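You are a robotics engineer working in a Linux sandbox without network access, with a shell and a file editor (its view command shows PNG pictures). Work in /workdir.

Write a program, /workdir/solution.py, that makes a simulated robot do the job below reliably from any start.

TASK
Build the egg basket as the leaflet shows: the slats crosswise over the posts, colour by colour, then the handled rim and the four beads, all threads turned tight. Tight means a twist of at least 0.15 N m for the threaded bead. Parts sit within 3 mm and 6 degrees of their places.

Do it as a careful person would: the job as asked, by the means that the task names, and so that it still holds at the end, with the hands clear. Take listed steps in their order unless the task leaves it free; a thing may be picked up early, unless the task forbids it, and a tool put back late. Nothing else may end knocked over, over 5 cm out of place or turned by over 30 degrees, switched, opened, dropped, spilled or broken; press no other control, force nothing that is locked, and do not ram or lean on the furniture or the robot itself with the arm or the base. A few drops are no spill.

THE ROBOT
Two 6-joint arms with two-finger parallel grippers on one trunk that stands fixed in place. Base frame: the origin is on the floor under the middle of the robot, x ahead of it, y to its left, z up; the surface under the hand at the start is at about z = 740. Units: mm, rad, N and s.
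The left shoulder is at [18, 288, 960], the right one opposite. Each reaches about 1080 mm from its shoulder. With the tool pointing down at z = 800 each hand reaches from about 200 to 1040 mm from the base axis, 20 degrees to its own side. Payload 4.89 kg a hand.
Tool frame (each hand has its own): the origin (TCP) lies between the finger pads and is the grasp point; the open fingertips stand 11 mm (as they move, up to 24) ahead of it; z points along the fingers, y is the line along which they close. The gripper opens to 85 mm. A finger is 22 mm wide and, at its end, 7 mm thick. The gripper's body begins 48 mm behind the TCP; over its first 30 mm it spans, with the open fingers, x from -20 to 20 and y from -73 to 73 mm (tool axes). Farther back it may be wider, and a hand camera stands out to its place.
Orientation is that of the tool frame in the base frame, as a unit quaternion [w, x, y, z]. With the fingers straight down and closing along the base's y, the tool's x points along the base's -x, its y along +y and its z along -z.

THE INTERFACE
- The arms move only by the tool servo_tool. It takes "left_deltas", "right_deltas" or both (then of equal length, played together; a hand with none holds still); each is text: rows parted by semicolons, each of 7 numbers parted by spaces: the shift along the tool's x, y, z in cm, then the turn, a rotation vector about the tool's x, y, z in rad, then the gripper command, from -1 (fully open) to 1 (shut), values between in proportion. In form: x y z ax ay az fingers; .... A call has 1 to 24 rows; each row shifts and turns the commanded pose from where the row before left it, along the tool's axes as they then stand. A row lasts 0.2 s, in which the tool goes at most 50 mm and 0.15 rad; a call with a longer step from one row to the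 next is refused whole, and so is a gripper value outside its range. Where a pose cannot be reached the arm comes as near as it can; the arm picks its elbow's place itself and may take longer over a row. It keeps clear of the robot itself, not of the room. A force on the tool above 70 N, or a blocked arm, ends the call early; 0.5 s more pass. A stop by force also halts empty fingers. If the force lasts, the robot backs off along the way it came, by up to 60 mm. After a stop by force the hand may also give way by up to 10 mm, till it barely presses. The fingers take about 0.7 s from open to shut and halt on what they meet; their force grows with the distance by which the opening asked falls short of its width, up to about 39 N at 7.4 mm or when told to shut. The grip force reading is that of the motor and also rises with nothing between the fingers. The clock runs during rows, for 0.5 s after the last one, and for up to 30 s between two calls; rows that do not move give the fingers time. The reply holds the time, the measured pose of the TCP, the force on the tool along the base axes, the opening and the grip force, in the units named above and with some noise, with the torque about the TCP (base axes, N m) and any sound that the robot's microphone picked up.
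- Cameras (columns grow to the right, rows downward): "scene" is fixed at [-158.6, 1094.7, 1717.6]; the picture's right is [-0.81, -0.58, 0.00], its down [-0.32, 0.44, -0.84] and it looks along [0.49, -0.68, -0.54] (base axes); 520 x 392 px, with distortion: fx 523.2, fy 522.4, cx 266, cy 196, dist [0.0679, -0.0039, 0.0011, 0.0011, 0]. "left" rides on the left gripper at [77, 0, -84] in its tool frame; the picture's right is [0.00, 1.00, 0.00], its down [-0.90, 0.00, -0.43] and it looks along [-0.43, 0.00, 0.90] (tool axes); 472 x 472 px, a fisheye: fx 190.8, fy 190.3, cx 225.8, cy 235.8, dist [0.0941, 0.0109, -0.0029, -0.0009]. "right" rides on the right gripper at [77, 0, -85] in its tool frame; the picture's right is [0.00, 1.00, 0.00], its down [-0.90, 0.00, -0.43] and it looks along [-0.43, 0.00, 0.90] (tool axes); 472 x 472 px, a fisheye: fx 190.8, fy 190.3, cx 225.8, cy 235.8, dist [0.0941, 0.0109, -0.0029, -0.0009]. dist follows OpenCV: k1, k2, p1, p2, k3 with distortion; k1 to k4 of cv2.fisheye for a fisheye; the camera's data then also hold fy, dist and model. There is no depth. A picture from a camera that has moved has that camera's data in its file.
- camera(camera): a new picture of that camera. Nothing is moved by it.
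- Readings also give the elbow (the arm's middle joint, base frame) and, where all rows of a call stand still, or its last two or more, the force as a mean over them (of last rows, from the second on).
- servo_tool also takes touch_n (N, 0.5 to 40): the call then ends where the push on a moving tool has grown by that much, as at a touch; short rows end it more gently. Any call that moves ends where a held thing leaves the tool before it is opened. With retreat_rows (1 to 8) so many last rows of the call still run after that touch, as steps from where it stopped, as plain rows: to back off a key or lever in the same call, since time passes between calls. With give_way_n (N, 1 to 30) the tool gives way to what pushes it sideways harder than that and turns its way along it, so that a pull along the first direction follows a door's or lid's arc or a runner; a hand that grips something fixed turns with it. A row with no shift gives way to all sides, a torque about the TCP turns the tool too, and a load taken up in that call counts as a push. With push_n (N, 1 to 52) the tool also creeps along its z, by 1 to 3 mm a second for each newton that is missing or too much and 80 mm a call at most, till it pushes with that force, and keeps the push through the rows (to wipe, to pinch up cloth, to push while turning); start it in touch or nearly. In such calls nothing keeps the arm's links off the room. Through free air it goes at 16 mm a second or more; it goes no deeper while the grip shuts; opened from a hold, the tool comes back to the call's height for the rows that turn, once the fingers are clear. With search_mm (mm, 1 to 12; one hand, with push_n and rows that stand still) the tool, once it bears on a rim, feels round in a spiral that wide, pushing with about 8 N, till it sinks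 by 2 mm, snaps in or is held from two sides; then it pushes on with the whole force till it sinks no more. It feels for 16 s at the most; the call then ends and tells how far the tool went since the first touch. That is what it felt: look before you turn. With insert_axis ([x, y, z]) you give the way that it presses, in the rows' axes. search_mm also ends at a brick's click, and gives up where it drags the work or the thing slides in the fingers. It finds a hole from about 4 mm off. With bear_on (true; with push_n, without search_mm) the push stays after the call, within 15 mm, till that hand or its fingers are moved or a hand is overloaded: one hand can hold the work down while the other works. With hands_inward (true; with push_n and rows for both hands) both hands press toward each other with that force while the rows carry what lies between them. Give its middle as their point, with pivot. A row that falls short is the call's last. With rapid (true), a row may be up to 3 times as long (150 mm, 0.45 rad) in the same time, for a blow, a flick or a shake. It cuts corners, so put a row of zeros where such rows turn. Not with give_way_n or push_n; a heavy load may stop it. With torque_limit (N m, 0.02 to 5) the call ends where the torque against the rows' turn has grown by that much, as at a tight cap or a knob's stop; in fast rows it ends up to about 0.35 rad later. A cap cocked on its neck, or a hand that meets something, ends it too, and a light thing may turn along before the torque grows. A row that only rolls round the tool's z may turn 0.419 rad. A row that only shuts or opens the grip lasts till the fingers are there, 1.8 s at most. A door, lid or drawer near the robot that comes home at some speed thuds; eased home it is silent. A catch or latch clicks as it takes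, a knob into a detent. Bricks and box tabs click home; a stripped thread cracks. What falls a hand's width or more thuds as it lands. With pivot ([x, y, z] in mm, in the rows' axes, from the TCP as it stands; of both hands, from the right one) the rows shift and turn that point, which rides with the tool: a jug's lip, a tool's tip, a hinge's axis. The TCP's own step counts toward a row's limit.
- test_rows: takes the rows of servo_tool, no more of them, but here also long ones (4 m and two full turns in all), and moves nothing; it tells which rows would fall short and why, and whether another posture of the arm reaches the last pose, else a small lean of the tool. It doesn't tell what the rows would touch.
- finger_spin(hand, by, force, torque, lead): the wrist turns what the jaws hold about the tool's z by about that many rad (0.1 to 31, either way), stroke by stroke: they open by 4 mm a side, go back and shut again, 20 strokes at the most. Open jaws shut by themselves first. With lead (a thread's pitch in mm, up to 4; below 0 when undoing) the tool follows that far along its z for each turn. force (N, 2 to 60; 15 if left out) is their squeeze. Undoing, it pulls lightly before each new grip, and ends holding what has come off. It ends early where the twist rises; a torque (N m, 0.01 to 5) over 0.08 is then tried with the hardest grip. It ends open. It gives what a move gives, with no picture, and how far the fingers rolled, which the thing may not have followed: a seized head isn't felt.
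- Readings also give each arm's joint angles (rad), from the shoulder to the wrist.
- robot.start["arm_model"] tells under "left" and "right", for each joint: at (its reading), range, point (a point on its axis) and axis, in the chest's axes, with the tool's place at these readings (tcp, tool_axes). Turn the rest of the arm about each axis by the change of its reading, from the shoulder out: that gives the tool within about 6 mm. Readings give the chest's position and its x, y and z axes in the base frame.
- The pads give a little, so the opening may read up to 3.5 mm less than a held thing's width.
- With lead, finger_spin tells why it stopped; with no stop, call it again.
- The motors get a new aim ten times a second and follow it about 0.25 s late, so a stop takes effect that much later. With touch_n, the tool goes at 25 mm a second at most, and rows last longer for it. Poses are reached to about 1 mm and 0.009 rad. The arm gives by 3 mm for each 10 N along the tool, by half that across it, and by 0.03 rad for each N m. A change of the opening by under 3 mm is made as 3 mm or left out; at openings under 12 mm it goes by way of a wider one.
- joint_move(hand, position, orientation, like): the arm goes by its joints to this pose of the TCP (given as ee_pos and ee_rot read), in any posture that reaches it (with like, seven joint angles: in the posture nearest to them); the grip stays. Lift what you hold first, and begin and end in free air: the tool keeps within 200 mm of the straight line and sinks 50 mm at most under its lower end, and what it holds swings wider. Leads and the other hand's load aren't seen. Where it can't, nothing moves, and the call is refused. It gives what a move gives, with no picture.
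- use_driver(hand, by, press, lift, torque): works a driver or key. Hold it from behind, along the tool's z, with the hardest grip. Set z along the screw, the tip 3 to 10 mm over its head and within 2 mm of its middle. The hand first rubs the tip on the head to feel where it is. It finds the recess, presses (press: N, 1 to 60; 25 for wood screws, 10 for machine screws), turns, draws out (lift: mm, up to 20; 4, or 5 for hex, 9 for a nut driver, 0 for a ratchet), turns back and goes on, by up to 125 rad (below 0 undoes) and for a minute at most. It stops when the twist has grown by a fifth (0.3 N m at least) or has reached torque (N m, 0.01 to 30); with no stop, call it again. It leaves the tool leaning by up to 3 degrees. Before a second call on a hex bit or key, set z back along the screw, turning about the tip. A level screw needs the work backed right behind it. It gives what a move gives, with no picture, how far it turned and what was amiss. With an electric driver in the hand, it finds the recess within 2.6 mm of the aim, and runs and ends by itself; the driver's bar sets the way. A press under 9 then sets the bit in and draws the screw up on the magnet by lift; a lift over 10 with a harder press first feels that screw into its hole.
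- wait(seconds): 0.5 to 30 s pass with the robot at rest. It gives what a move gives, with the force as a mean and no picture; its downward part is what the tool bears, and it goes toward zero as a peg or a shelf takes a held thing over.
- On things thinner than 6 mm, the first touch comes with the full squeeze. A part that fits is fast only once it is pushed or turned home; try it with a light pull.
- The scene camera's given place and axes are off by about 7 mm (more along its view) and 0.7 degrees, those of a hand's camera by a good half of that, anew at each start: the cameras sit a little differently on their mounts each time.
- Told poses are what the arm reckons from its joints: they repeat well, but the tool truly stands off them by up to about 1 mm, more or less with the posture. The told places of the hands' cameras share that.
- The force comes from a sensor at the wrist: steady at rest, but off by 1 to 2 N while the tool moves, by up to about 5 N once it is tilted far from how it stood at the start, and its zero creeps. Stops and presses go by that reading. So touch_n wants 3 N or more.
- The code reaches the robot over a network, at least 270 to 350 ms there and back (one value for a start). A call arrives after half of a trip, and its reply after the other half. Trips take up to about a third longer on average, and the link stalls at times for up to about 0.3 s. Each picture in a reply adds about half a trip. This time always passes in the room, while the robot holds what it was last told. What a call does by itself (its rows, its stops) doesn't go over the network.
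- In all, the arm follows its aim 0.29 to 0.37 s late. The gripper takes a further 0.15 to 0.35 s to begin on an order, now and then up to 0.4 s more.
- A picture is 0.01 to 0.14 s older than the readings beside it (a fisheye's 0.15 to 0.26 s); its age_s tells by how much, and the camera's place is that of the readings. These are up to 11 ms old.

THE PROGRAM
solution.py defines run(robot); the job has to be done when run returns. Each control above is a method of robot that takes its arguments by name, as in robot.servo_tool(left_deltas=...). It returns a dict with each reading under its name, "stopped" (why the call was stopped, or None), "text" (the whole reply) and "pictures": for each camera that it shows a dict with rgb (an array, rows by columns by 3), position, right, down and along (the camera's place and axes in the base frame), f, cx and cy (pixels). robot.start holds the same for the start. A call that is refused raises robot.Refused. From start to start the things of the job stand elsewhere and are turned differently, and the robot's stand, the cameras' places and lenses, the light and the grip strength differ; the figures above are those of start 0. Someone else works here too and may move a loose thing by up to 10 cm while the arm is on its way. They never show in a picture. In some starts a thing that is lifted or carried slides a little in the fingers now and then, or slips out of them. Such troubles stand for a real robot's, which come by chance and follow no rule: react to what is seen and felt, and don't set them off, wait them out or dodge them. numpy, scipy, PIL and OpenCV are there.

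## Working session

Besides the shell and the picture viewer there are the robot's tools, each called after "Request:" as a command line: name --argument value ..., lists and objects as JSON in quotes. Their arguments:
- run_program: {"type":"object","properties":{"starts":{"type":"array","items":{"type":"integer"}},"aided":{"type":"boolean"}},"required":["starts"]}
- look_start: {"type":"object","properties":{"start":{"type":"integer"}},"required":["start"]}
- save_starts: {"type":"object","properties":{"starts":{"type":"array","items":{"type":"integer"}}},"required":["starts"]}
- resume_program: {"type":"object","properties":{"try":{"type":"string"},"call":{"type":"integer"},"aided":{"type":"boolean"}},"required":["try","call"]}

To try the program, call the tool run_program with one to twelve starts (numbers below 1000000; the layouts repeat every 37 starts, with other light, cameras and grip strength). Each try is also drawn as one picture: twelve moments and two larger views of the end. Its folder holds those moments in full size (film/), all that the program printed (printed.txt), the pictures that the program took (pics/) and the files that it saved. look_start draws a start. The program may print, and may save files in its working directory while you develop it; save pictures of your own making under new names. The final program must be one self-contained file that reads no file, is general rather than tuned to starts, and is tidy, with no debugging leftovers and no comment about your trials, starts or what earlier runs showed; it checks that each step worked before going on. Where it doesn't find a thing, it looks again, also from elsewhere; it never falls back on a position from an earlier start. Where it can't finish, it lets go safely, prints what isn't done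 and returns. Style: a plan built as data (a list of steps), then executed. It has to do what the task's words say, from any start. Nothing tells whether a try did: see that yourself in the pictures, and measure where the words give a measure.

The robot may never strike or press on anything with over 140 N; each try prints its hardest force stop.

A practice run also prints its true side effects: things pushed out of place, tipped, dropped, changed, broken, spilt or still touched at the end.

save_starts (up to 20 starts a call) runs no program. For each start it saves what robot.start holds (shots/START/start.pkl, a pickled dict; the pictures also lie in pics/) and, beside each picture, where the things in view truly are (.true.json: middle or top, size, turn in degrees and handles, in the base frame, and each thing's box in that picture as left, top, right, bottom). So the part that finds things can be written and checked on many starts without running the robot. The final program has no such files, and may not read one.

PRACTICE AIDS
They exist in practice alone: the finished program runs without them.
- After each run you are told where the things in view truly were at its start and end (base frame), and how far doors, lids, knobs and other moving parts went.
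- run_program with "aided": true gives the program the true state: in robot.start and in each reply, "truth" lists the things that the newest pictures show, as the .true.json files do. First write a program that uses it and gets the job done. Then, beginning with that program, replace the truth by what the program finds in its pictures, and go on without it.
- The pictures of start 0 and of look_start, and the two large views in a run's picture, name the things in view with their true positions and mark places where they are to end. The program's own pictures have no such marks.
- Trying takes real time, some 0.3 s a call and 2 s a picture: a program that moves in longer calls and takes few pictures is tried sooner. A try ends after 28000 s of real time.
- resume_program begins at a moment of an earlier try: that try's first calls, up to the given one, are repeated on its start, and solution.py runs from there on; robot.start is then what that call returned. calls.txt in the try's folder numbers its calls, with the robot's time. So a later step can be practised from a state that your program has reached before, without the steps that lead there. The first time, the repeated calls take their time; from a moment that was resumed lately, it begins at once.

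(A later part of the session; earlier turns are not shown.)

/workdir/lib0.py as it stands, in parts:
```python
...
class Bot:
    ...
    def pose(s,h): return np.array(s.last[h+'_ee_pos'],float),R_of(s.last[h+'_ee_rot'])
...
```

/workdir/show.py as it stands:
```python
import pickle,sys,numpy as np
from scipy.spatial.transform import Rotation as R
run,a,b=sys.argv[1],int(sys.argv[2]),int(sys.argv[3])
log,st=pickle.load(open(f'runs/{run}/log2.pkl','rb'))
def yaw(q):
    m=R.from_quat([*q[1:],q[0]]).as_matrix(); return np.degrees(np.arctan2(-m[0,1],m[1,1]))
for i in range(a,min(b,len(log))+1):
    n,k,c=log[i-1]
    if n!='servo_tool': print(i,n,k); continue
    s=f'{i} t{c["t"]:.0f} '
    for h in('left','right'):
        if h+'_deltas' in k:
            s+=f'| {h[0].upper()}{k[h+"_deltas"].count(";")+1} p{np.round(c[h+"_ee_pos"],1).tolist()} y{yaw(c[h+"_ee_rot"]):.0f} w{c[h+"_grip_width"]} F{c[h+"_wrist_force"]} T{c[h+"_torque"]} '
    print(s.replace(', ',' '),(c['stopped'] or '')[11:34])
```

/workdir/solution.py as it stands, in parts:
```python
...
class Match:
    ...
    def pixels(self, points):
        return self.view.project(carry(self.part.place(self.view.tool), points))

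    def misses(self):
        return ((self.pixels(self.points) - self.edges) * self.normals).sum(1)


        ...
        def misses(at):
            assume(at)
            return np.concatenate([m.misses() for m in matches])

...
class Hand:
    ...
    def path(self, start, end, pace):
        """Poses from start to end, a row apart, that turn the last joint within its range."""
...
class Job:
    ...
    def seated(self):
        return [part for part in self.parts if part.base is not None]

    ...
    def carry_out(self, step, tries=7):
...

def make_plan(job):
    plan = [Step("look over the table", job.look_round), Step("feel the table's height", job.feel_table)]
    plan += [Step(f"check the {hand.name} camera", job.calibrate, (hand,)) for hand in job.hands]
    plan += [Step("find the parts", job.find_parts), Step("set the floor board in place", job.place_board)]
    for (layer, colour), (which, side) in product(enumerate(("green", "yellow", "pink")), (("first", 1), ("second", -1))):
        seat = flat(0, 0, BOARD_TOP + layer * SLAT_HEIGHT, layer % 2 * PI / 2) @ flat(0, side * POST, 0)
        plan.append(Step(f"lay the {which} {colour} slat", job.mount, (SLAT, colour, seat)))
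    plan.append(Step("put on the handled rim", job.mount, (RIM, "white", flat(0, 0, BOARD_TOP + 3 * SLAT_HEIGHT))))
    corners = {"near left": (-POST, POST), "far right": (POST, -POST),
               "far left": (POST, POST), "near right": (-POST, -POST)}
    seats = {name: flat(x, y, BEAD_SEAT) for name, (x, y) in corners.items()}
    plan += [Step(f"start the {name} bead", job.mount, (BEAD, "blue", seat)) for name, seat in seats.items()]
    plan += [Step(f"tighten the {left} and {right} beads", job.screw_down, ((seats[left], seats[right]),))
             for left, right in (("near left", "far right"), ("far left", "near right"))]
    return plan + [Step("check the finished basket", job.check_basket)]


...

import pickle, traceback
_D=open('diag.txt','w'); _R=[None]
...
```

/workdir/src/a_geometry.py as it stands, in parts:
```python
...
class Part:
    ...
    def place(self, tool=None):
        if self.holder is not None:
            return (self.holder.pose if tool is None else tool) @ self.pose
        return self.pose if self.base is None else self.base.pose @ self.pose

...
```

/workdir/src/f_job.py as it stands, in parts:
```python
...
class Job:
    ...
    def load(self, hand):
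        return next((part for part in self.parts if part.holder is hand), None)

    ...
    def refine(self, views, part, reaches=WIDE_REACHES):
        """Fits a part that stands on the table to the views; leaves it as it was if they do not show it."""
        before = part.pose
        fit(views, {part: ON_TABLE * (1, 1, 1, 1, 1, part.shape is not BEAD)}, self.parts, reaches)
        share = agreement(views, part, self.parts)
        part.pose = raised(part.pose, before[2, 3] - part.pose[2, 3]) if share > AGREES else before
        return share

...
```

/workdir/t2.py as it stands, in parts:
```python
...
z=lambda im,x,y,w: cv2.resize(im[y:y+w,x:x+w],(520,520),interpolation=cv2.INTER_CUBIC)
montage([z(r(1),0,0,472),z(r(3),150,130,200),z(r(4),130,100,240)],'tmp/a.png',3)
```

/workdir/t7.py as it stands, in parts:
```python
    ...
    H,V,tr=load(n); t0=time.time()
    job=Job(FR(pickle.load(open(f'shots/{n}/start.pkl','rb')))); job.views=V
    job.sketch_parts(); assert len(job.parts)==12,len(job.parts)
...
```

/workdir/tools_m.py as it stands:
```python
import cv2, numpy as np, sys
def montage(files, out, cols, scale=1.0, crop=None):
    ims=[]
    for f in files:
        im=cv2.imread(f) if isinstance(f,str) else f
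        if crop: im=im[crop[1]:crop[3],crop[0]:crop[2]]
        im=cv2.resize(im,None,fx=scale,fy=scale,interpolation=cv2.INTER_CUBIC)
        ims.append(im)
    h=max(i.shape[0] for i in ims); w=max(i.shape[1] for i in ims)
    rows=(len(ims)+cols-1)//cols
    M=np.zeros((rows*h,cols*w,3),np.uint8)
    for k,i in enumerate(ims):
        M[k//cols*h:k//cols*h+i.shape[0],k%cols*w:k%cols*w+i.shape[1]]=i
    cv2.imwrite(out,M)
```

```bash
cd /workdir && ls runs/ runs/010_start0 && python - <<'EOF'
import pickle,numpy as np,glob
from scipy.spatial.transform import Rotation as R
def yaw(q):
    m=R.from_quat([*q[1:],q[0]]).as_matrix(); return np.degrees(np.arctan2(-m[0,1],m[1,1]))
f=glob.glob('runs/010_start0/log*.pkl'); print(f)
log=pickle.load(open(f[0],'rb'))
for i,(n,k,c) in enumerate(log):
    if n=='servo_tool' and i>len(log)-48:
        print(i,'t%.0f'%c['t'],*['%s%d y%.1f w%.0f Tz%.2f'%(h[0],k[h+'_deltas'].count(';')+1,yaw(c[h+'_ee_rot']),c[h+'_grip_width'],c[h+'_torque'][2]) for h in('left','right') if h+'_deltas' in k],k.get('torque_limit',''),(c['stopped'] or '')[11:30])
EOF
```

```text
runs/:
002_start0
003_start0
004_start0
005_start0
006_start0
007_start0
008_start0
009_start0
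010_start0
011_start0
011_start1
011_start10
011_start11
011_start2
011_start3
011_start4
011_start5
011_start6
011_start7
011_start8
011_start9
012_start10
012_start2
012_start3
012_start4

runs/010_start0:
calls.txt
film
film.png
log.pkl
pics
printed.txt
solution.py
['runs/010_start0/log.pkl']
48 t635 l3 y-60.7 w26 Tz0.37  
49 t636 l3 y-73.2 w26 Tz0.31  
50 t638 l3 y-84.9 w26 Tz0.15  
51 t640 l3 y-95.6 w26 Tz0.34  
52 t641 l3 y-107.1 w26 Tz0.32  
53 t643 l3 y-119.1 w26 Tz0.16  
55 t645 l1 y-119.2 w35 Tz-0.01  
56 t648 l11 y-50.6 w35 Tz0.00  
57 t649 l1 y-50.6 w26 Tz0.02  
58 t651 l3 y-60.8 w25 Tz0.29  
59 t652 l3 y-72.4 w26 Tz0.36  
60 t654 l3 y-84.7 w26 Tz0.15  
61 t656 l3 y-95.7 w26 Tz0.24  
62 t657 l3 y-107.2 w26 Tz0.35  
63 t659 l3 y-119.1 w26 Tz0.18  
65 t661 r1 y129.6 w34 Tz0.00  
66 t662 r3 y129.6 w34 Tz0.01  
67 t664 r1 y129.6 w26 Tz0.01  
68 t666 r3 y118.2 w26 Tz0.00  
69 t667 r3 y106.4 w26 Tz0.00  
70 t669 r3 y95.7 w26 Tz0.00  
71 t670 r3 y84.1 w26 Tz0.00  
72 t672 r3 y72.6 w26 Tz-0.02  
73 t673 r3 y61.1 w26 Tz0.00  
75 t676 r1 y61.1 w34 Tz0.00  
76 t679 r11 y129.6 w34 Tz0.00  
77 t680 r1 y130.0 w26 Tz0.00  
78 t682 r3 y118.7 w26 Tz0.02  
79 t684 r3 y107.1 w26 Tz0.04  
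80 t685 r3 y95.6 w26 Tz-0.01  
81 t687 r3 y84.0 w26 Tz0.18  
82 t688 r3 y72.8 w26 Tz0.23  
83 t690 r3 y61.3 w26 Tz0.01  
85 t692 r1 y61.2 w34 Tz-0.02  
86 t695 r11 y129.6 w34 Tz0.00  
87 t696 r1 y130.1 w26 Tz0.04  
88 t698 r3 y118.8 w25 Tz0.27  
89 t700 r3 y107.5 w26 Tz0.31  
90 t701 r3 y96.0 w26 Tz0.36  
91 t703 r3 y84.2 w26 Tz0.18  
92 t704 r3 y72.5 w26 Tz0.04  
93 t706 r3 y61.8 w26 Tz0.32  
```

```bash
cd /workdir && python show.py 012_start3 407 410 | cut -c1-220; python show.py 012_start4 399 402 | cut -c1-220;python show.py 012_start4 476 479 | cut -c1-220;  python show.py 012_start4 559 562 | cut -c1-220; python show.py 012_start4 573 575 | cut -c1-220
```

```text
407 t969 | L24 p[567.4 66.9 824.8] y-74 w34.1 F[0.1 -0.2 0.7] T[0.01 0.02 0.01] | R24 p[461.9 -37.3 824.6] y106 w34.3 F[0.7 -0.6 0.4] T[0.09 0.1 0.01]  
408 t978 | L24 p[567.6 66.9 824.4] y-74 w34.3 F[-0.3 -0.9 0.9] T[0.12 -0.04 0.02] | R24 p[461.6 -36.8 824.4] y106 w34.1 F[0.2 -0.4 0.0] T[0.05 0.03 0.01]  
409 t981 | L24 p[567.3 67.0 824.6] y-81 w34.3 F[-0.4 -0.3 0.3] T[0.03 -0.06 0.02] | R24 p[461.7 -37.2 824.4] y99 w34.1 F[-0.5 0.0 0.4] T[0.0 -0.07 -0.02]  row 8 (left hand): the 
410 t982 | L1 p[567.3 67.0 824.6] y-81 w34.3 F[-0.3 -0.5 0.5] T[0.06 -0.04 0.02]  
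399 t917 | R1 p[626.8 -57.3 823.8] y141 w25.6 F[0.4 0.3 0.4] T[0.04 0.01 0.03]  
400 t926 | L24 p[530.5 55.6 824.4] y-38 w34.4 F[-0.5 0.5 0.1] T[-0.08 -0.06 -0.03] | R24 p[626.7 -56.6 823.8] y142 w34.0 F[0.5 0.1 0.1] T[0.01 0.06 0.01]  
401 t927 | L24 p[530.5 55.7 824.5] y-45 w26.0 F[-0.8 0.7 -0.2] T[-0.13 -0.05 0.0] | R24 p[626.7 -56.6 823.9] y135 w25.3 F[0.8 0.0 0.2] T[0.05 0.11 0.0]  row 3 (left hand): the 
402 t929 | L1 p[530.5 55.7 824.5] y-43 w34.4 F[-0.7 0.7 0.0] T[-0.1 -0.08 -0.02]  
476 t1189 | L24 p[530.3 56.0 824.4] y-38 w34.0 F[-0.9 0.3 -0.3] T[-0.05 -0.14 0.0]  
477 t1198 | L24 p[530.5 55.6 824.5] y-38 w34.8 F[-0.9 0.0 -0.5] T[-0.02 -0.12 0.01]  
478 t1201 | L24 p[530.7 56.1 824.5] y-61 w34.8 F[-1.3 0.0 -0.1] T[-0.02 -0.2 -0.04]  row 8 (left hand): the 
479 t1202 | L1 p[530.7 56.2 824.5] y-62 w34.8 F[-0.7 0.1 -0.8] T[-0.04 -0.09 0.0]  
559 t1422 | R1 p[522.2 -46.1 824.8] y101 w25.6 F[2.5 1.1 0.5] T[0.06 0.0 0.03]  
560 t1432 | L24 p[636.7 48.6 824.1] y-79 w34.4 F[-1.0 -0.5 -0.3] T[0.06 -0.13 -0.01] | R24 p[521.7 -46.0 824.5] y101 w34.0 F[0.6 0.0 -0.3] T[0.0 0.09 0.01]  
561 t1435 | L24 p[636.5 48.8 824.6] y-87 w34.4 F[-1.0 -0.2 0.0] T[0.01 -0.14 0.0] | R24 p[522.0 -46.2 824.4] y93 w34.0 F[0.5 0.1 -0.6] T[-0.01 0.07 0.01]  row 8 (right hand): the
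562 t1436 | L1 p[636.5 48.7 824.5] y-88 w34.4 F[-1.2 -0.2 0.3] T[0.02 -0.16 -0.01]  
573 t1499 | L24 p[635.9 48.6 824.5] y-80 w34.4 F[-1.0 -0.4 -0.1] T[0.04 -0.14 0.01]  
574 t1502 | L24 p[636.0 48.7 824.6] y-89 w34.4 F[-0.8 0.1 -0.4] T[-0.02 -0.12 -0.02]  row 8 (left hand): the 
575 t1503 | L1 p[635.9 48.6 824.5] y-90 w34.4 F[-0.8 0.2 -0.3] T[-0.06 -0.11 -0.01]  
```

```bash
cd /workdir && grep -n -B6 -A3 TROUBLE runs/012_start4/diag.txt | cut -c1-190 | head -50; grep -B5 -A2 'TROUBLE in \(take\|sight\)' runs/012_start3/diag.txt runs/012_start2/diag.txt -h | cut -c1-190
```

```text
30-[71 167]   check_seated 0.88
31-[71 167] STEP lay the second green slat
32-[74 175]   refine green slat 0.96 (816.7 -233.6 739.0|0.0 0.0 0.9)
33-[76 180]   refine green slat 0.98 (817.3 -233.7 739.0|0.0 0.0 0.8)
34-[79 188]   take right green slat w18.1 f[ 0.3  0.4 -0.6] in (22.1 -0.4 26.1|0.6 -179.9 -0.2)
35-[82 194]   refine wood board 0.41 (585.9 1.3 739.0|0.0 0.0 -0.3)
36:[82 194] TROUBLE in sight : the basket is not where it was
37-[87 207]   stop stopped in row 21 (right hand): the force on the tool changed by as much as was asked; the
38-[87 207]   let_go green slat off (-0.5 -0.4 20.9|-0.0 0.3 0.1) [-0.1 -0.2 -0.6]
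39-[103 236]   find_parts wo(578 -0) gr(569 -134) ye(758 383) ye(762 -136) pi(708 232) pi(754 -189) wh(1003 282) bl(856 25) bl(895 -34) bl(959 -190) bl(967 -103) ag 0.81 0.89 0.97 0.83 0.87 
--
113-[228 510]   check_seated 0.85
114-[228 510] STEP start the near left bead
115-[230 514]   refine blue bead 1.00 (855.5 25.6 739.0|0.0 0.0 -30.0)
116-[232 520]   refine blue bead 0.93 (856.2 25.5 739.0|0.0 0.0 -30.0)
117-[235 529]   take left blue bead w25.6 f[-0.6 -0.2 -0.2] in (0.7 -0.1 31.4|0.1 -179.9 -0.0)
118-[238 536]   refine wood board 0.44 (578.9 0.9 739.0|0.0 0.0 -5.3)
119:[238 536] TROUBLE in sight : the basket is not where it was
120-[243 552]   stop stopped in row 10 (left hand): the force on the tool changed by as much as was asked; the 
121-[243 552]   let_go blue bead off (1.0 0.8 0.1|-0.1 -0.1 -0.0) [-1.1 -0.1  1.9]
122-[259 582]   find_parts wo(579 0) bl(894 -34) bl(958 -191) bl(965 -104) bl(540 150) ag 0.75 0.84 0.80 0.80 0.95
--
189-[388 886]   check_seated 1.00
190-[388 886] STEP tighten the near left and far right beads
191-[392 897]   refine wood board 0.81 (578.9 0.5 739.0|0.0 0.0 -3.7)
192-[396 910]   refine wood board 0.80 (578.4 -1.0 739.0|0.0 0.0 -4.1)
193-[401 927]   stop stopped in row 3 (left hand): the torque grew by the amount asked; the commanded pose is n
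194-[417 1027]   stop stopped in row 20 (right hand): the torque grew by the amount asked; the commanded pose is
195:[438 1084] TROUBLE in tighten : a bead does not get tight
196-[456 1123]   find_parts wo(579 -0) ag 0.79
197-[460 1139]   refine wood board 0.79 (578.9 0.8 739.0|0.0 0.0 -4.0)
198-[464 1152]   refine wood board 0.80 (578.6 -0.4 739.0|0.0 0.0 -4.4)
199-[468 1161]   stop stopped in row 3 (right hand): the torque grew by the amount asked; the commanded pose is 
200-[478 1201]   stop stopped in row 8 (left hand): the torque grew by the amount asked; the commanded pose is n
201:[499 1258] TROUBLE in tighten : a bead does not get tight
202-[517 1297]   find_parts wo(578 1) ag 0.82
203-[521 1312]   refine wood board 0.82 (578.7 1.7 739.0|0.0 0.0 -4.2)
204-[525 1325]   refine wood board 0.77 (578.2 0.5 739.0|0.0 0.0 -4.6)
--
210-[545 1386]   tighten right [ 0.03 -0.02 -0.21] roll 0.32 turns [5.1 7.1 0.  0. ]
211-[548 1393] STEP tighten the far left and near right beads
212-[552 1403]   refine wood board 0.76 (579.4 1.3 739.0|0.0 0.0 -5.0)
213-[556 1415]   refine wood board 0.86 (578.7 0.8 739.0|0.0 0.0 -5.2)
214-[561 1435]   stop stopped in row 8 (right hand): the torque grew by the amount asked; the commanded pose is 
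215-[574 1502]   stop stopped in row 8 (left hand): the torque grew by the amount asked; the commanded pose is n
216:[595 1559] TROUBLE in tighten : a bead does not get tight
217-[613 1596]   find_parts wo(579 2) ag 0.78
218-[617 1612]   refine wood board 0.79 (579.5 1.9 739.0|0.0 0.0 -5.6)
219-[621 1624]   refine wood board 0.84 (578.5 1.7 739.0|0.0 0.0 -5.9)
[49 117]   let_go wood board off (0.3 0.4 0.1|0.1 0.0 0.2) [ 1.   0.1 -0.1]
[52 121]   refine wood board 0.95 (510.4 15.6 739.4|0.0 0.0 0.2)
[52 121] STEP lay the first green slat
[54 125]   refine green slat 0.97 (769.8 -403.1 739.4|0.0 0.0 -13.9)
[56 130]   refine green slat 0.01 (769.8 -403.1 739.4|0.0 0.0 -13.9)
[56 130] TROUBLE in take : the green slat is not where it was
[73 159]   find_parts wo(511 17) gr(635 -53) gr(741 -333) ye(651 -199) ye(650 156) pi(750 -264) pi(783 30) wh(957 89) bl(888 -396) bl(873 -327) bl(882 -202) bl(908 -90) ag 0.72 0.86 0.96 0.8
[75 166]   refine green slat 0.97 (741.2 -333.3 739.4|0.0 0.0 -8.4)
--
[246 516]   check_seated 0.95
[246 516] STEP start the far right bead
[248 521]   refine blue bead 1.00 (873.2 -326.5 739.4|0.0 0.0 0.0)
[250 528]   refine blue bead 0.95 (873.8 -326.5 739.4|0.0 0.0 0.0)
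[253 536]   take right blue bead w25.7 f[ 0.   0.  -0.3] in (-0.7 -0.3 30.9|0.5 179.9 0.4)
[256 544] TROUBLE in sight : the blue bead has slid in the fingers
[262 560]   let_go blue bead off (0.5 0.3 -3.8|0.1 -0.3 -0.4) [0.3 0.  0. ]
[278 592]   find_parts wo(514 15) bl(883 -202) bl(570 -120) bl(909 -91) ag 0.74 0.89 0.83 0.87
--
[114 261]   refine wood board 0.82 (481.4 71.8 739.8|0.0 0.0 1.7)
[114 261]   check_seated 0.98
[114 261] STEP lay the second yellow slat
[117 269]   refine yellow slat 1.00 (713.9 -105.8 739.8|0.0 0.0 -25.4)
[119 274]   refine yellow slat 0.33 (713.9 -105.8 739.8|0.0 0.0 -25.4)
[119 274] TROUBLE in take : the yellow slat is not where it was
[136 304]   find_parts wo(482 71) ye(790 -157) pi(713 160) pi(779 -220) wh(907 263) bl(818 -81) bl(899 -119) bl(934 -233) bl(951 -78) ag 0.81 0.94 0.96 0.94 0.89 0.93 0.86 0.84 0.84
[138 312]   refine yellow slat 1.00 (790.0 -156.3 739.8|0.0 0.0 -28.0)
```

```bash
cd /workdir && sed -n 1,60p runs/012_start4/diag.txt | cut -c1-150; sed -n 104,135p runs/012_start4/diag.txt | cut -c1-150; cat dev.py
```

```text
[0 0] STEP look over the table
[14 25]   sketch_parts 12
[14 25] STEP feel the table's height
[18 45]   stop stopped in row 16 (left hand): the force on the tool changed by as much as was asked; the 
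[19 47]   feel_table 738.96
[19 47] STEP check the left camera
[29 66]   calibrate [-2.0023e+00  3.7185e+00  4.3860e-01 -2.1000e-03 -2.0000e-03 -1.5900e-02] 0.95
[29 66] STEP check the right camera
[40 90]   calibrate [ 2.2537e+00 -2.1794e+00  1.3829e+00  3.1000e-03 -3.7000e-03 -1.5000e-03] 0.99
[40 90] STEP find the parts
[40 90]   find_parts wo(703 0) gr(817 -234) gr(831 162) ye(758 383) ye(762 -136) pi(708 232) pi(754 -189) wh(1002 282) bl(856 25) bl(894 -34) bl(958 -
[40 90] STEP set the floor board in place
[43 104]   refine wood board 0.92 (703.2 0.5 739.0|0.0 0.0 41.4)
[45 109]   refine wood board 0.87 (703.3 0.5 739.0|0.0 0.0 41.5)
[48 117]   take left wood board w7.6 f[-0.4  0.  -2. ] in (0.4 -73.5 42.7|69.1 166.1 -0.2)
[50 126]   stop stopped in row 24 (left hand): the force on the tool changed by as much as was asked; the 
[50 126]   let_go wood board off (0.6 -0.3 0.2|-0.0 -0.0 0.2) [-0.2 -0.4  0.4]
[53 130]   refine wood board 0.90 (585.4 0.2 739.0|0.0 0.0 0.4)
[53 130] STEP lay the first green slat
[55 133]   refine green slat 0.94 (831.0 162.2 739.0|0.0 0.0 -6.1)
[57 138]   refine green slat 0.98 (831.5 162.3 739.0|0.0 0.0 -6.2)
[60 146]   take left green slat w18.1 f[-0.1  0.  -0.6] in (0.2 -0.2 26.6|-0.0 -179.9 0.2)
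[63 152]   refine wood board 0.88 (585.5 1.3 739.0|0.0 0.0 -0.1)
[63 152]   sight (-0.0 0.8 26.6|-0.7 -179.3 0.7) [0.88 0.88]
[65 155]   refine wood board 0.93 (585.8 1.4 739.0|0.0 0.0 -0.2)
[65 155]   sight (0.1 0.8 26.4|-0.7 -179.3 0.8) [0.88 0.93]
[67 161]   stop stopped in row 17 (left hand): the force on the tool changed by as much as was asked; the 
[67 161]   let_go green slat off (0.7 -0.4 1.2|0.2 -0.2 0.0) [-0.3 -0.3 -0.1]
[71 167]   refine wood board 0.85 (585.9 1.3 739.0|0.0 0.0 -0.3)
[71 167]   check_seated 0.88
[71 167] STEP lay the second green slat
[74 175]   refine green slat 0.96 (816.7 -233.6 739.0|0.0 0.0 0.9)
[76 180]   refine green slat 0.98 (817.3 -233.7 739.0|0.0 0.0 0.8)
[79 188]   take right green slat w18.1 f[ 0.3  0.4 -0.6] in (22.1 -0.4 26.1|0.6 -179.9 -0.2)
[82 194]   refine wood board 0.41 (585.9 1.3 739.0|0.0 0.0 -0.3)
[82 194] TROUBLE in sight : the basket is not where it was
[87 207]   stop stopped in row 21 (right hand): the force on the tool changed by as much as was asked; the
[87 207]   let_go green slat off (-0.5 -0.4 20.9|-0.0 0.3 0.1) [-0.1 -0.2 -0.6]
[103 236]   find_parts wo(578 -0) gr(569 -134) ye(758 383) ye(762 -136) pi(708 232) pi(754 -189) wh(1003 282) bl(856 25) bl(895 -34) bl(959 -190) bl(9
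[105 244]   refine green slat 0.91 (569.1 -134.1 739.0|0.0 0.0 0.1)
[107 249]   refine green slat 0.91 (569.2 -134.3 739.0|0.0 0.0 0.2)
[110 257]   take right green slat w18.1 f[ 0.3  0.3 -0.6] in (-0.6 0.5 26.8|-0.4 179.9 -0.2)
[113 261]   refine wood board 0.76 (578.1 -0.4 739.0|0.0 0.0 -4.6)
[113 261]   sight (-0.7 0.5 26.2|0.3 -179.6 0.1) [0.98 0.76]
[115 265]   refine wood board 0.83 (577.9 -0.2 739.0|0.0 0.0 -4.9)
[115 265]   sight (-0.5 0.5 25.9|0.3 -179.4 0.0) [0.97 0.83]
[117 271]   stop stopped in row 17 (right hand): the force on the tool changed by as much as was asked; the
[117 271]   let_go green slat off (0.1 -0.3 1.5|0.0 0.2 0.0) [0.3 0.5 0.7]
[121 277]   refine wood board 0.81 (577.4 -0.9 739.0|0.0 0.0 -4.6)
[121 277]   check_seated 0.77
[121 277] STEP lay the first yellow slat
[124 284]   refine yellow slat 1.00 (759.2 383.1 739.0|0.0 0.0 -43.4)
[126 289]   refine yellow slat 0.99 (759.7 382.9 739.0|0.0 0.0 -43.4)
[129 297]   take left yellow slat w18.1 f[-0.5 -0.2 -0.3] in (0.8 0.1 27.7|-0.4 -179.7 -0.4)
[132 304]   refine wood board 0.88 (577.9 0.6 739.0|0.0 0.0 -4.1)
[132 304]   sight (0.4 0.7 28.1|-0.3 -179.8 -0.0) [0.94 0.88]
[134 307]   refine wood board 0.78 (578.0 0.2 739.0|0.0 0.0 -3.8)
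[134 307]   sight (0.4 0.7 28.1|-0.3 -179.8 -0.1) [0.92 0.78]
[136 313]   stop stopped in row 15 (left hand): the force on the tool changed by as much as was asked; the 
[136 313]   let_go yellow slat off (0.4 0.2 -0.4|0.3 -0.3 -0.3) [-0.2 -0.5  1. ]
[210 471]   refine white rim 0.83 (871.1 299.3 739.0|0.0 0.0 6.0)
[212 474]   refine white rim 0.90 (870.7 299.6 739.0|0.0 0.0 6.1)
[214 477]   refine white rim 0.87 (870.9 299.7 739.0|0.0 0.0 6.1)
[217 485]   take left white rim w16.0 f[-0.1  0.  -0.7] in (0.6 0.8 108.6|-0.2 -179.7 0.4)
[220 490]   refine wood board 0.84 (578.8 1.0 739.0|0.0 0.0 -5.0)
[220 490]   sight (0.7 1.2 108.7|-0.3 -179.5 0.5) [0.85 0.84]
[222 500]   sight (0.7 1.2 109.2|-0.3 -179.5 0.3) [0.84 0.87]
[224 504]   let_go white rim off (-0.1 -0.2 -0.2|-0.1 0.1 -0.2) [-0.5 -0.6  3.1]
[228 510]   refine wood board 0.64 (578.9 0.9 739.0|0.0 0.0 -5.3)
[228 510]   check_seated 0.85
[228 510] STEP start the near left bead
[230 514]   refine blue bead 1.00 (855.5 25.6 739.0|0.0 0.0 -30.0)
[232 520]   refine blue bead 0.93 (856.2 25.5 739.0|0.0 0.0 -30.0)
[235 529]   take left blue bead w25.6 f[-0.6 -0.2 -0.2] in (0.7 -0.1 31.4|0.1 -179.9 -0.0)
[238 536]   refine wood board 0.44 (578.9 0.9 739.0|0.0 0.0 -5.3)
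[238 536] TROUBLE in sight : the basket is not where it was
[243 552]   stop stopped in row 10 (left hand): the force on the tool changed by as much as was asked; the 
[243 552]   let_go blue bead off (1.0 0.8 0.1|-0.1 -0.1 -0.0) [-1.1 -0.1  1.9]
[259 582]   find_parts wo(579 0) bl(894 -34) bl(958 -191) bl(965 -104) bl(540 150) ag 0.75 0.84 0.80 0.80 0.95
[262 593]   refine blue bead 0.95 (540.4 150.8 739.0|0.0 0.0 -30.0)
[264 600]   refine blue bead 1.00 (541.1 150.3 739.0|0.0 0.0 -30.0)
[267 609]   take left blue bead w26.0 f[-0.7  0.3 -0.4] in (0.6 0.1 30.9|-0.2 -179.8 0.3)
[270 615]   refine wood board 0.69 (578.6 0.7 739.0|0.0 0.0 -4.2)
[270 615]   sight (0.4 0.7 30.9|-0.2 -179.8 0.3) [0.9  0.69]
[272 619]   sight (0.4 0.7 30.9|-0.2 -179.8 0.3) [0.69 0.87]
[274 623]   stop stopped in row 8 (left hand): the force on the tool changed by as much as was asked; the c
[275 625]   let_go blue bead off (0.3 -0.1 -0.6|0.0 -0.1 -23.4) [-0.6 -0.1  2.9]
[279 631]   refine wood board 0.74 (578.2 1.9 739.0|0.0 0.0 -4.0)
[279 631]   check_seated 0.98
[279 631] STEP start the far right bead
[282 640]   refine blue bead 0.98 (894.1 -34.1 739.0|0.0 0.0 30.0)
[284 647]   refine blue bead 0.93 (894.5 -34.1 739.0|0.0 0.0 30.0)
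import os
os.environ['OMP_NUM_THREADS']='1'; os.environ['OPENBLAS_NUM_THREADS']='1'
import glob, pickle, json, time
_src=''.join(open(f).read() for f in sorted(glob.glob('/workdir/src/*.py')))
exec(compile(_src,'core','exec'))
from tools_m import montage
class FakeHand:
    def __init__(s,name,start):
        s.name=name; q=start[name+'_ee_rot']
        s.pose=frame(start[name+'_ee_pos'],Rotation.from_quat([*q[1:],q[0]]).as_rotvec())
        s.mount=inverse(s.pose)@camera_pose(start['pictures'][name]); s.mount_error=np.zeros(6); s.opening=85.
def overlay(view,parts,allparts=None,size=600,pad=10,crop=True):
    uv=[];ok=[]
    for p in parts:
        m=Match(view,p,allparts or parts,1.5)
        if m.count: uv.append(m.pixels(m.points)); ok.append(m.found&(abs(m.misses())<.8))
    rgb=np.ascontiguousarray(np.asarray(view.lens['rgb'])[...,::-1])
    if not uv: return cv2.resize(cv2.rotate(rgb,cv2.ROTATE_180),(size,size))
    uv=np.vstack(uv); ok=np.concatenate(ok)
    c=(uv.max(0)+uv.min(0))/2; h=(uv.max(0)-uv.min(0)).max()/2+pad
    if not crop: c=np.array([236,236.]); h=236
    S=size/2/h
    im=cv2.warpAffine(rgb,np.array([[-S,0,size/2+S*c[0]],[0,-S,size/2+S*c[1]]]),(size,size),flags=cv2.INTER_CUBIC)
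    for u,k in zip(size/2-S*(uv-c),ok): cv2.circle(im,tuple(int(round(v)) for v in u),1,(255,255,0) if k else (0,0,255),-1)
    return im
def brief(T): return '(%.2f %.2f %.2f | %s)'%(*T[:3,3],' '.join('%.2f'%v for v in np.degrees(turn_of(T))))
```

```bash
cd /workdir && cat > replay.py <<'EOF'
"""replay(run, upto) -> (ns, job): re-runs the run's own solution on its log; views seen are in ns['SEEN'][call]"""
import os
os.environ['OMP_NUM_THREADS']='1'; os.environ['OPENBLAS_NUM_THREADS']='1'
import pickle, glob, numpy as np, cv2
from PIL import Image
from tools_m import montage
class Halt(BaseException): pass
def replay(run,upto,hook=None,src=None):
    d=f'/workdir/runs/{run}'
    code=src or open(d+'/solution.py').read().split('import pickle, traceback')[0]
    import types,sys
    m=types.ModuleType('sol'); sys.modules['sol']=m; ns=m.__dict__; exec(compile(code,'sol','exec'),ns)
    log,_=pickle.load(open(d+'/log2.pkl','rb')); start=pickle.load(open(d+'/start.pkl','rb'))
    files=[f for f in sorted(glob.glob(d+'/pics/*.png')) if not os.path.basename(f).startswith('000')]
    class R:
        class Refused(Exception): pass
        def __init__(s): s.start=start; s.n=0; s.k=0
        def __getattr__(s,name):
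            def f(**k):
                if hook: hook(ns,job,s.n)
                if s.n>=upto or s.n>=len(log): raise Halt()
                n,kk,c=log[s.n]; s.n+=1
                assert n==name,(s.n,n,name)
                for cam,p in c['pictures'].items():
                    p['rgb']=np.array(Image.open(files[s.k]).convert('RGB')); assert cam in files[s.k]; s.k+=1
                return c
            return f
    r=R(); job=ns['Job'](r); ns['SEEN']={}
    look=ns['Hand'].look
    def lk(h):
        v=look(h); ns['SEEN'][r.n]=v; return v
    ns['Hand'].look=lk
    try:
        for st in ns['make_plan'](job):
            if not job.carry_out(st): break
    except Halt: pass
    return ns,job
def overlay(ns,view,parts,allparts=None,size=600,pad=10,crop=True):
    uv=[];ok=[]
    for p in parts:
        m=ns['Match'](view,p,allparts or parts,1.5)
        if m.count: uv.append(m.pixels(m.points)); ok.append(m.found&(abs(m.misses())<.8))
    rgb=np.ascontiguousarray(np.asarray(view.lens['rgb'])[...,::-1])
    if not uv: return cv2.resize(cv2.rotate(rgb,cv2.ROTATE_180),(size,size))
    uv=np.vstack(uv); ok=np.concatenate(ok)
    c=(uv.max(0)+uv.min(0))/2; h=(uv.max(0)-uv.min(0)).max()/2+pad
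    if not crop: c=np.array([236,236.]); h=236
    S=size/2/h
    im=cv2.warpAffine(rgb,np.array([[-S,0,size/2+S*c[0]],[0,-S,size/2+S*c[1]]]),(size,size),flags=cv2.INTER_CUBIC)
    for u,k in zip(size/2-S*(uv-c),ok): cv2.circle(im,tuple(int(round(v)) for v in u),1,(255,255,0) if k else (0,0,255),-1)
    return im
EOF
cat tools_m.py; ls runs/012_start4/pics | head -8; python show.py 012_start4 68 88 | cut -c1-170
cat > q1.py <<'EOF'
from replay import *
import time
ims=[]
def hook(ns,job,n):
    if n in(71,82,228,238) and n not in done:
        done.add(n); ims.append(overlay(ns,ns['SEEN'][n],[job.board]+job.seated(),job.parts,size=640))
done=set(); t=time.time()
ns,job=replay('012_start4',238,hook); print(time.time()-t)
cv2.imwrite('tmp/a.png',np.vstack([np.hstack(ims[:2]),np.hstack(ims[2:])]))
EOF
python q1.py
```

```text
import cv2, numpy as np, sys
def montage(files, out, cols, scale=1.0, crop=None):
    ims=[]
    for f in files:
        im=cv2.imread(f) if isinstance(f,str) else f
        if crop: im=im[crop[1]:crop[3],crop[0]:crop[2]]
        im=cv2.resize(im,None,fx=scale,fy=scale,interpolation=cv2.INTER_CUBIC)
        ims.append(im)
    h=max(i.shape[0] for i in ims); w=max(i.shape[1] for i in ims)
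    rows=(len(ims)+cols-1)//cols
    M=np.zeros((rows*h,cols*w,3),np.uint8)
    for k,i in enumerate(ims):
        M[k//cols*h:k//cols*h+i.shape[0],k%cols*w:k%cols*w+i.shape[1]]=i
    cv2.imwrite(out,M)
000_left.json
000_left.png
000_right.json
000_right.png
000_scene.json
000_scene.png
003_left.json
003_left.png
68 t163 | L1 p[586.3 52.3 775.6] y-1 w32.9 F[-0.5 -0.2 0.0] T[0.02 -0.07 0.0]  
69 t166 | L9 p[585.4 53.1 875.9] y-1 w32.9 F[-0.1 0.0 -0.2] T[-0.02 -0.01 -0.02]  
70 t167 | L3 p[585.4 53.1 875.8] y-1 w32.9 F[-0.2 -0.4 -0.3] T[0.03 -0.01 -0.01]  
71 camera {'camera': 'left'}
72 t171 | L12 p[519.2 429.3 988.7] y-0 w32.9 F[-0.2 -0.5 -0.2] T[0.07 -0.03 -0.02]  
73 t175 | R13 p[838.7 -232.1 875.0] y1 w36.5 F[0.0 -0.1 0.0] T[0.01 0.01 0.01]  
74 camera {'camera': 'right'}
75 t180 | R6 p[838.3 -232.7 800.3] y1 w36.5 F[-0.1 0.2 0.4] T[-0.01 -0.02 0.03]  
76 camera {'camera': 'right'}
77 t183 | R4 p[839.3 -233.1 765.6] y1 w36.5 F[-0.1 -0.1 0.6] T[0.04 -0.04 0.02]  
78 t185 | R1 p[839.3 -233.0 765.1] y1 w18.1 F[-0.1 0.0 0.4] T[0.02 -0.04 0.02]  
79 t188 | R9 p[838.7 -233.0 877.5] y1 w18.1 F[0.3 0.4 -0.6] T[-0.03 0.03 -0.02]  
80 t191 | R11 p[606.7 -51.0 877.5] y1 w18.1 F[0.3 -0.3 0.1] T[0.08 0.0 -0.02]  
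81 t194 | R4 p[606.9 -51.3 853.5] y0 w18.1 F[0.5 0.1 0.3] T[0.03 0.06 0.01]  
82 camera {'camera': 'right'}
83 t196 | L1 p[519.3 429.2 988.7] y-0 w42.8 F[-0.1 -0.1 -0.2] T[0.0 -0.02 0.0]  
84 t197 | R1 p[606.9 -51.3 853.6] y0 w18.1 F[0.0 0.0 0.1] T[0.03 -0.01 0.0]  
85 t199 | R5 p[606.9 -51.3 880.1] y0 w18.1 F[0.0 0.1 -0.3] T[0.01 -0.01 0.0]  
86 t201 | R6 p[591.9 -135.1 877.6] y0 w18.1 F[0.1 1.0 0.0] T[-0.12 0.01 0.01]  
87 t207 | R24 p[592.7 -134.8 786.4] y0 w18.1 F[-0.1 -0.2 -0.6] T[0.03 -0.02 0.01]  row 21 (right hand): th
88 t208 | R1 p[592.9 -134.8 786.9] y0 w32.9 F[-0.2 -0.1 -0.2] T[0.02 -0.03 0.01]  
lay the second green slat: the basket is not where it was
start the near left bead: the basket is not where it was
20.638652801513672
```

View /workdir/tmp/a.png

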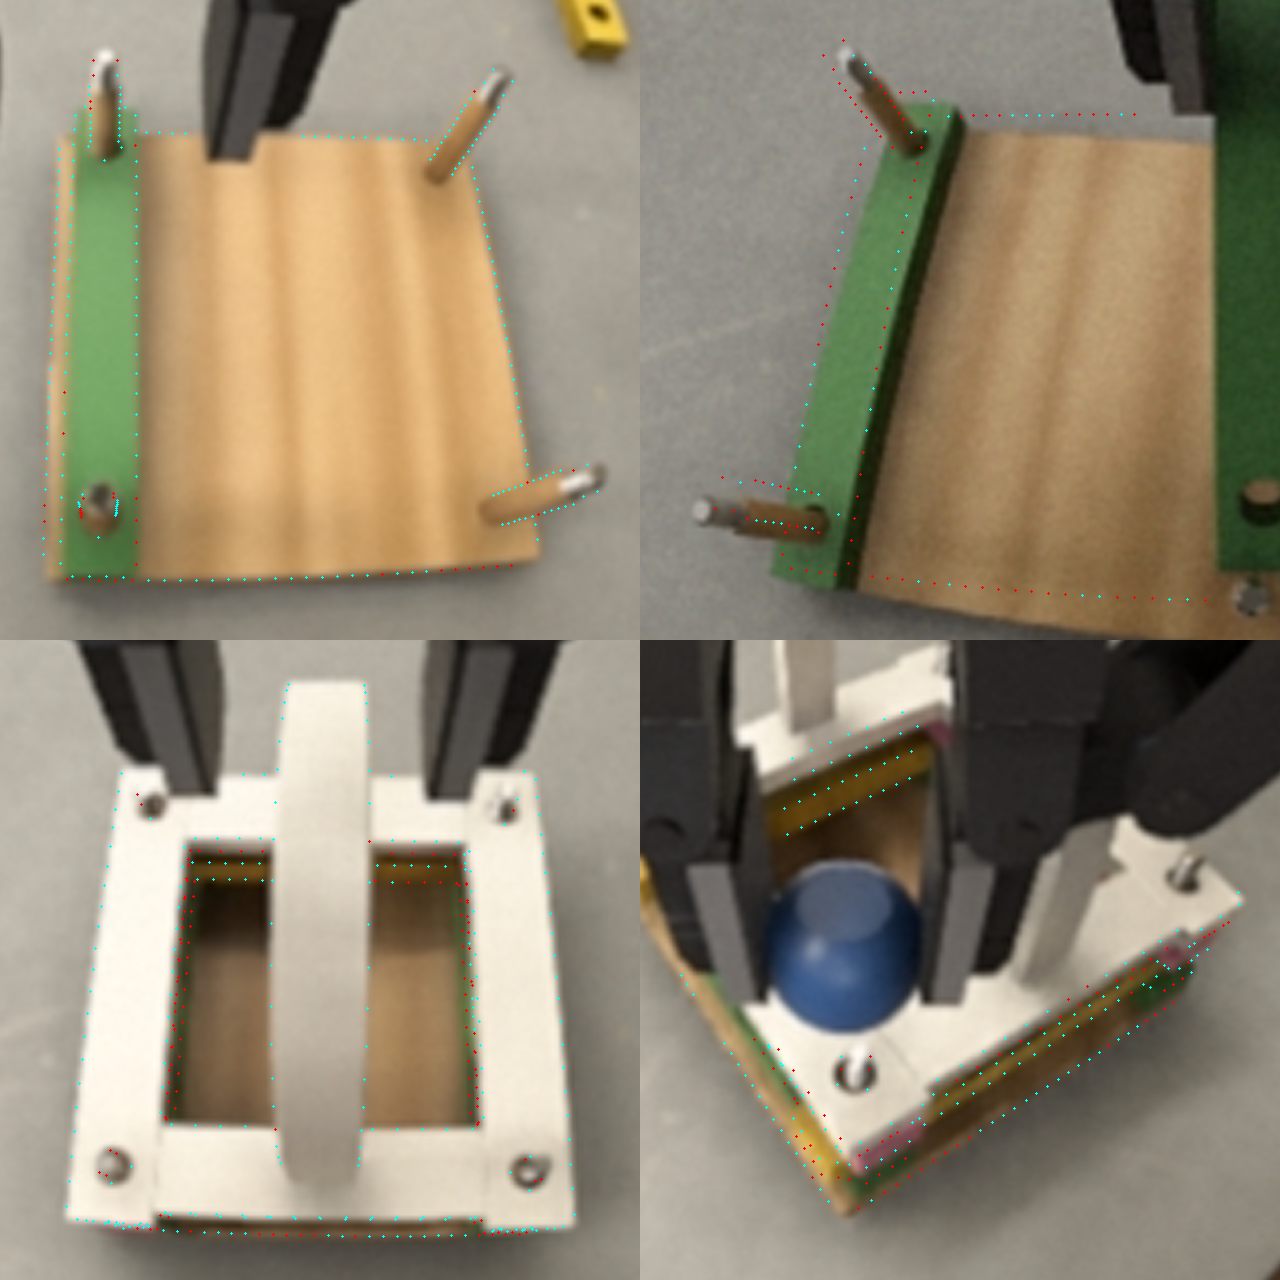

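```bash
cd /workdir
cat > q1.py <<'EOF'
from replay import *
ims=[]
def hook(ns,job,n):
    if n in(250,256) and n not in done:
        done.add(n); v=ns['SEEN'][n]; p=[q for q in job.parts if q.holder] or [min(job.parts,key=lambda q:ns['apart'](q.place(),job.right.pose))]
        ims.append(overlay(ns,v,p,job.parts,size=500,pad=30))
        if n==256:
            b=p[0]; print(b.pose[:3,3]); ns['fit']([v],{b:ns['IN_HAND'][b.shape]},job.parts); print(b.pose[:3,3],ns['agreement']([v],b,job.parts)); ims.append(overlay(ns,v,p,job.parts,size=500,pad=30))
done=set()
ns,job=replay('012_start3',256,hook)
cv2.imwrite('tmp/a.png',np.hstack(ims))
EOF
python q1.py; python show.py 012_start3 250 264 | cut -c1-150
```

```text
lay the first green slat: the green slat is not where it was
start the far right bead: the blue bead has slid in the fingers
[-0.70272695 -0.34595738 30.93386582]
[-2.44528906 -0.05914549 30.93386582] 0.7142857142857143
250 camera {'camera': 'right'}
251 t531 | R4 p[873.2 -326.3 770.2] y-0 w44.4 F[0.3 -0.5 -0.1] T[0.09 0.02 0.01]  
252 t533 | R1 p[873.2 -326.3 770.3] y-0 w25.7 F[0.0 -0.2 -0.1] T[0.03 -0.01 0.01]  
253 t536 | R11 p[873.6 -326.0 927.3] y-0 w25.7 F[0.0 0.0 -0.3] T[-0.02 0.0 -0.01]  
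254 t540 | R16 p[566.3 -37.1 929.4] y103 w24.7 F[0.0 -0.2 -0.2] T[0.02 -0.01 -0.01]  
255 t544 | R5 p[566.3 -36.2 860.0] y102 w24.7 F[-0.2 -1.1 0.1] T[0.15 -0.04 -0.02]  
256 camera {'camera': 'right'}
257 t546 | L1 p[520.4 430.0 988.0] y-0 w40.8 F[0.1 -0.1 0.8] T[0.0 0.03 -0.01]  
258 t547 | R1 p[566.3 -36.2 860.0] y102 w24.7 F[-0.4 -0.8 0.3] T[0.11 -0.05 -0.02]  
259 t550 | R7 p[565.8 -36.3 928.1] y102 w24.7 F[0.0 -0.3 -0.7] T[0.04 -0.01 -0.04]  
260 t552 | R6 p[569.8 -120.8 927.7] y102 w24.7 F[0.2 0.1 -0.2] T[-0.02 0.03 -0.01]  
261 t557 | R24 p[569.6 -120.2 810.0] y102 w24.7 F[0.0 0.2 0.0] T[-0.06 0.01 -0.01]  
262 t560 | R11 p[569.6 -120.4 766.5] y102 w24.7 F[0.3 0.0 0.0] T[0.01 0.01 0.01]  
263 t562 | R1 p[569.6 -120.4 766.5] y102 w40.1 F[0.1 -0.1 0.1] T[0.0 -0.02 0.0]  
264 t565 | R11 p[569.3 -120.3 920.3] y102 w40.1 F[-0.2 0.2 -0.4] T[-0.03 -0.03 -0.02]  
```

View /workdir/tmp/a.png

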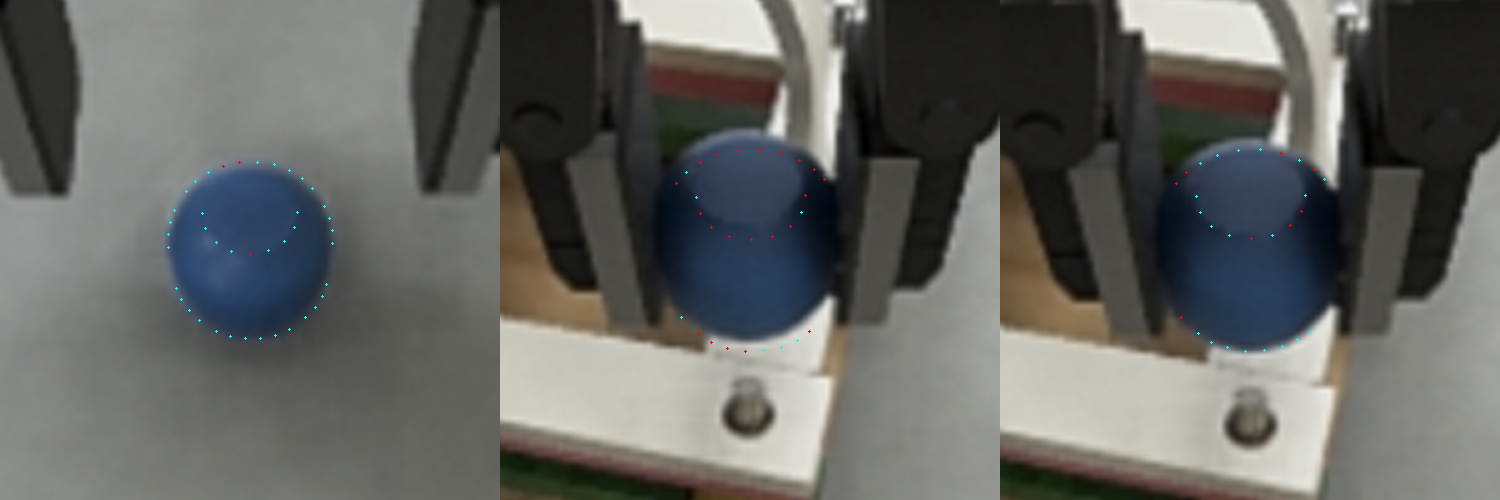

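```bash
cd /workdir && cat > collect.py <<'EOF'
from replay import *
import sys,inspect
def collect(run):
    out=[]; patched=[]
    def hook(ns,job,n):
        cur[0]=n
        if not patched:
            patched.append(1); f=ns['Job'].refine
            def g(self,views,part,*a):
                snap=None
                if len(views)==1:
                    v=views[0]; h=v.hand
                    snap=dict(run=run,call=cur[0]+1,ctx=inspect.stack()[1].function,lens={k:x for k,x in v.lens.items()},name=h.name,mount=h.mount,err=h.mount_error.copy(),opening=h.opening,pose=h.pose,
                      parts=[(p.shape.name,p.colour,p.pose.copy(),p.holder is h,p.base is not None) for p in self.parts if p.holder in(None,h)],idx=[p for p in self.parts if p.holder in(None,h)].index(part))
                r=f(self,views,part,*a)
                if snap: snap['share']=r; snap['after']=part.pose.copy(); out.append(snap)
                return r
            ns['Job'].refine=g
    cur=[0]
    replay(run,10**6,hook)
    pickle.dump(out,open(f'tmp/snap_{run}.pkl','wb')); print(run,len(out))
for r in sys.argv[1:]: collect(r)
EOF
(python collect.py 012_start2 012_start3 | tail -3 &  python collect.py 012_start4 012_start10 | tail -3; wait)
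```

```text
start the far right bead: the blue bead has slid in the fingers
tighten the far left and near right beads: a bead does not get tight
012_start3 66
tighten the far left and near right beads: a bead does not get tight
012_start4 81
012_start10 57
```

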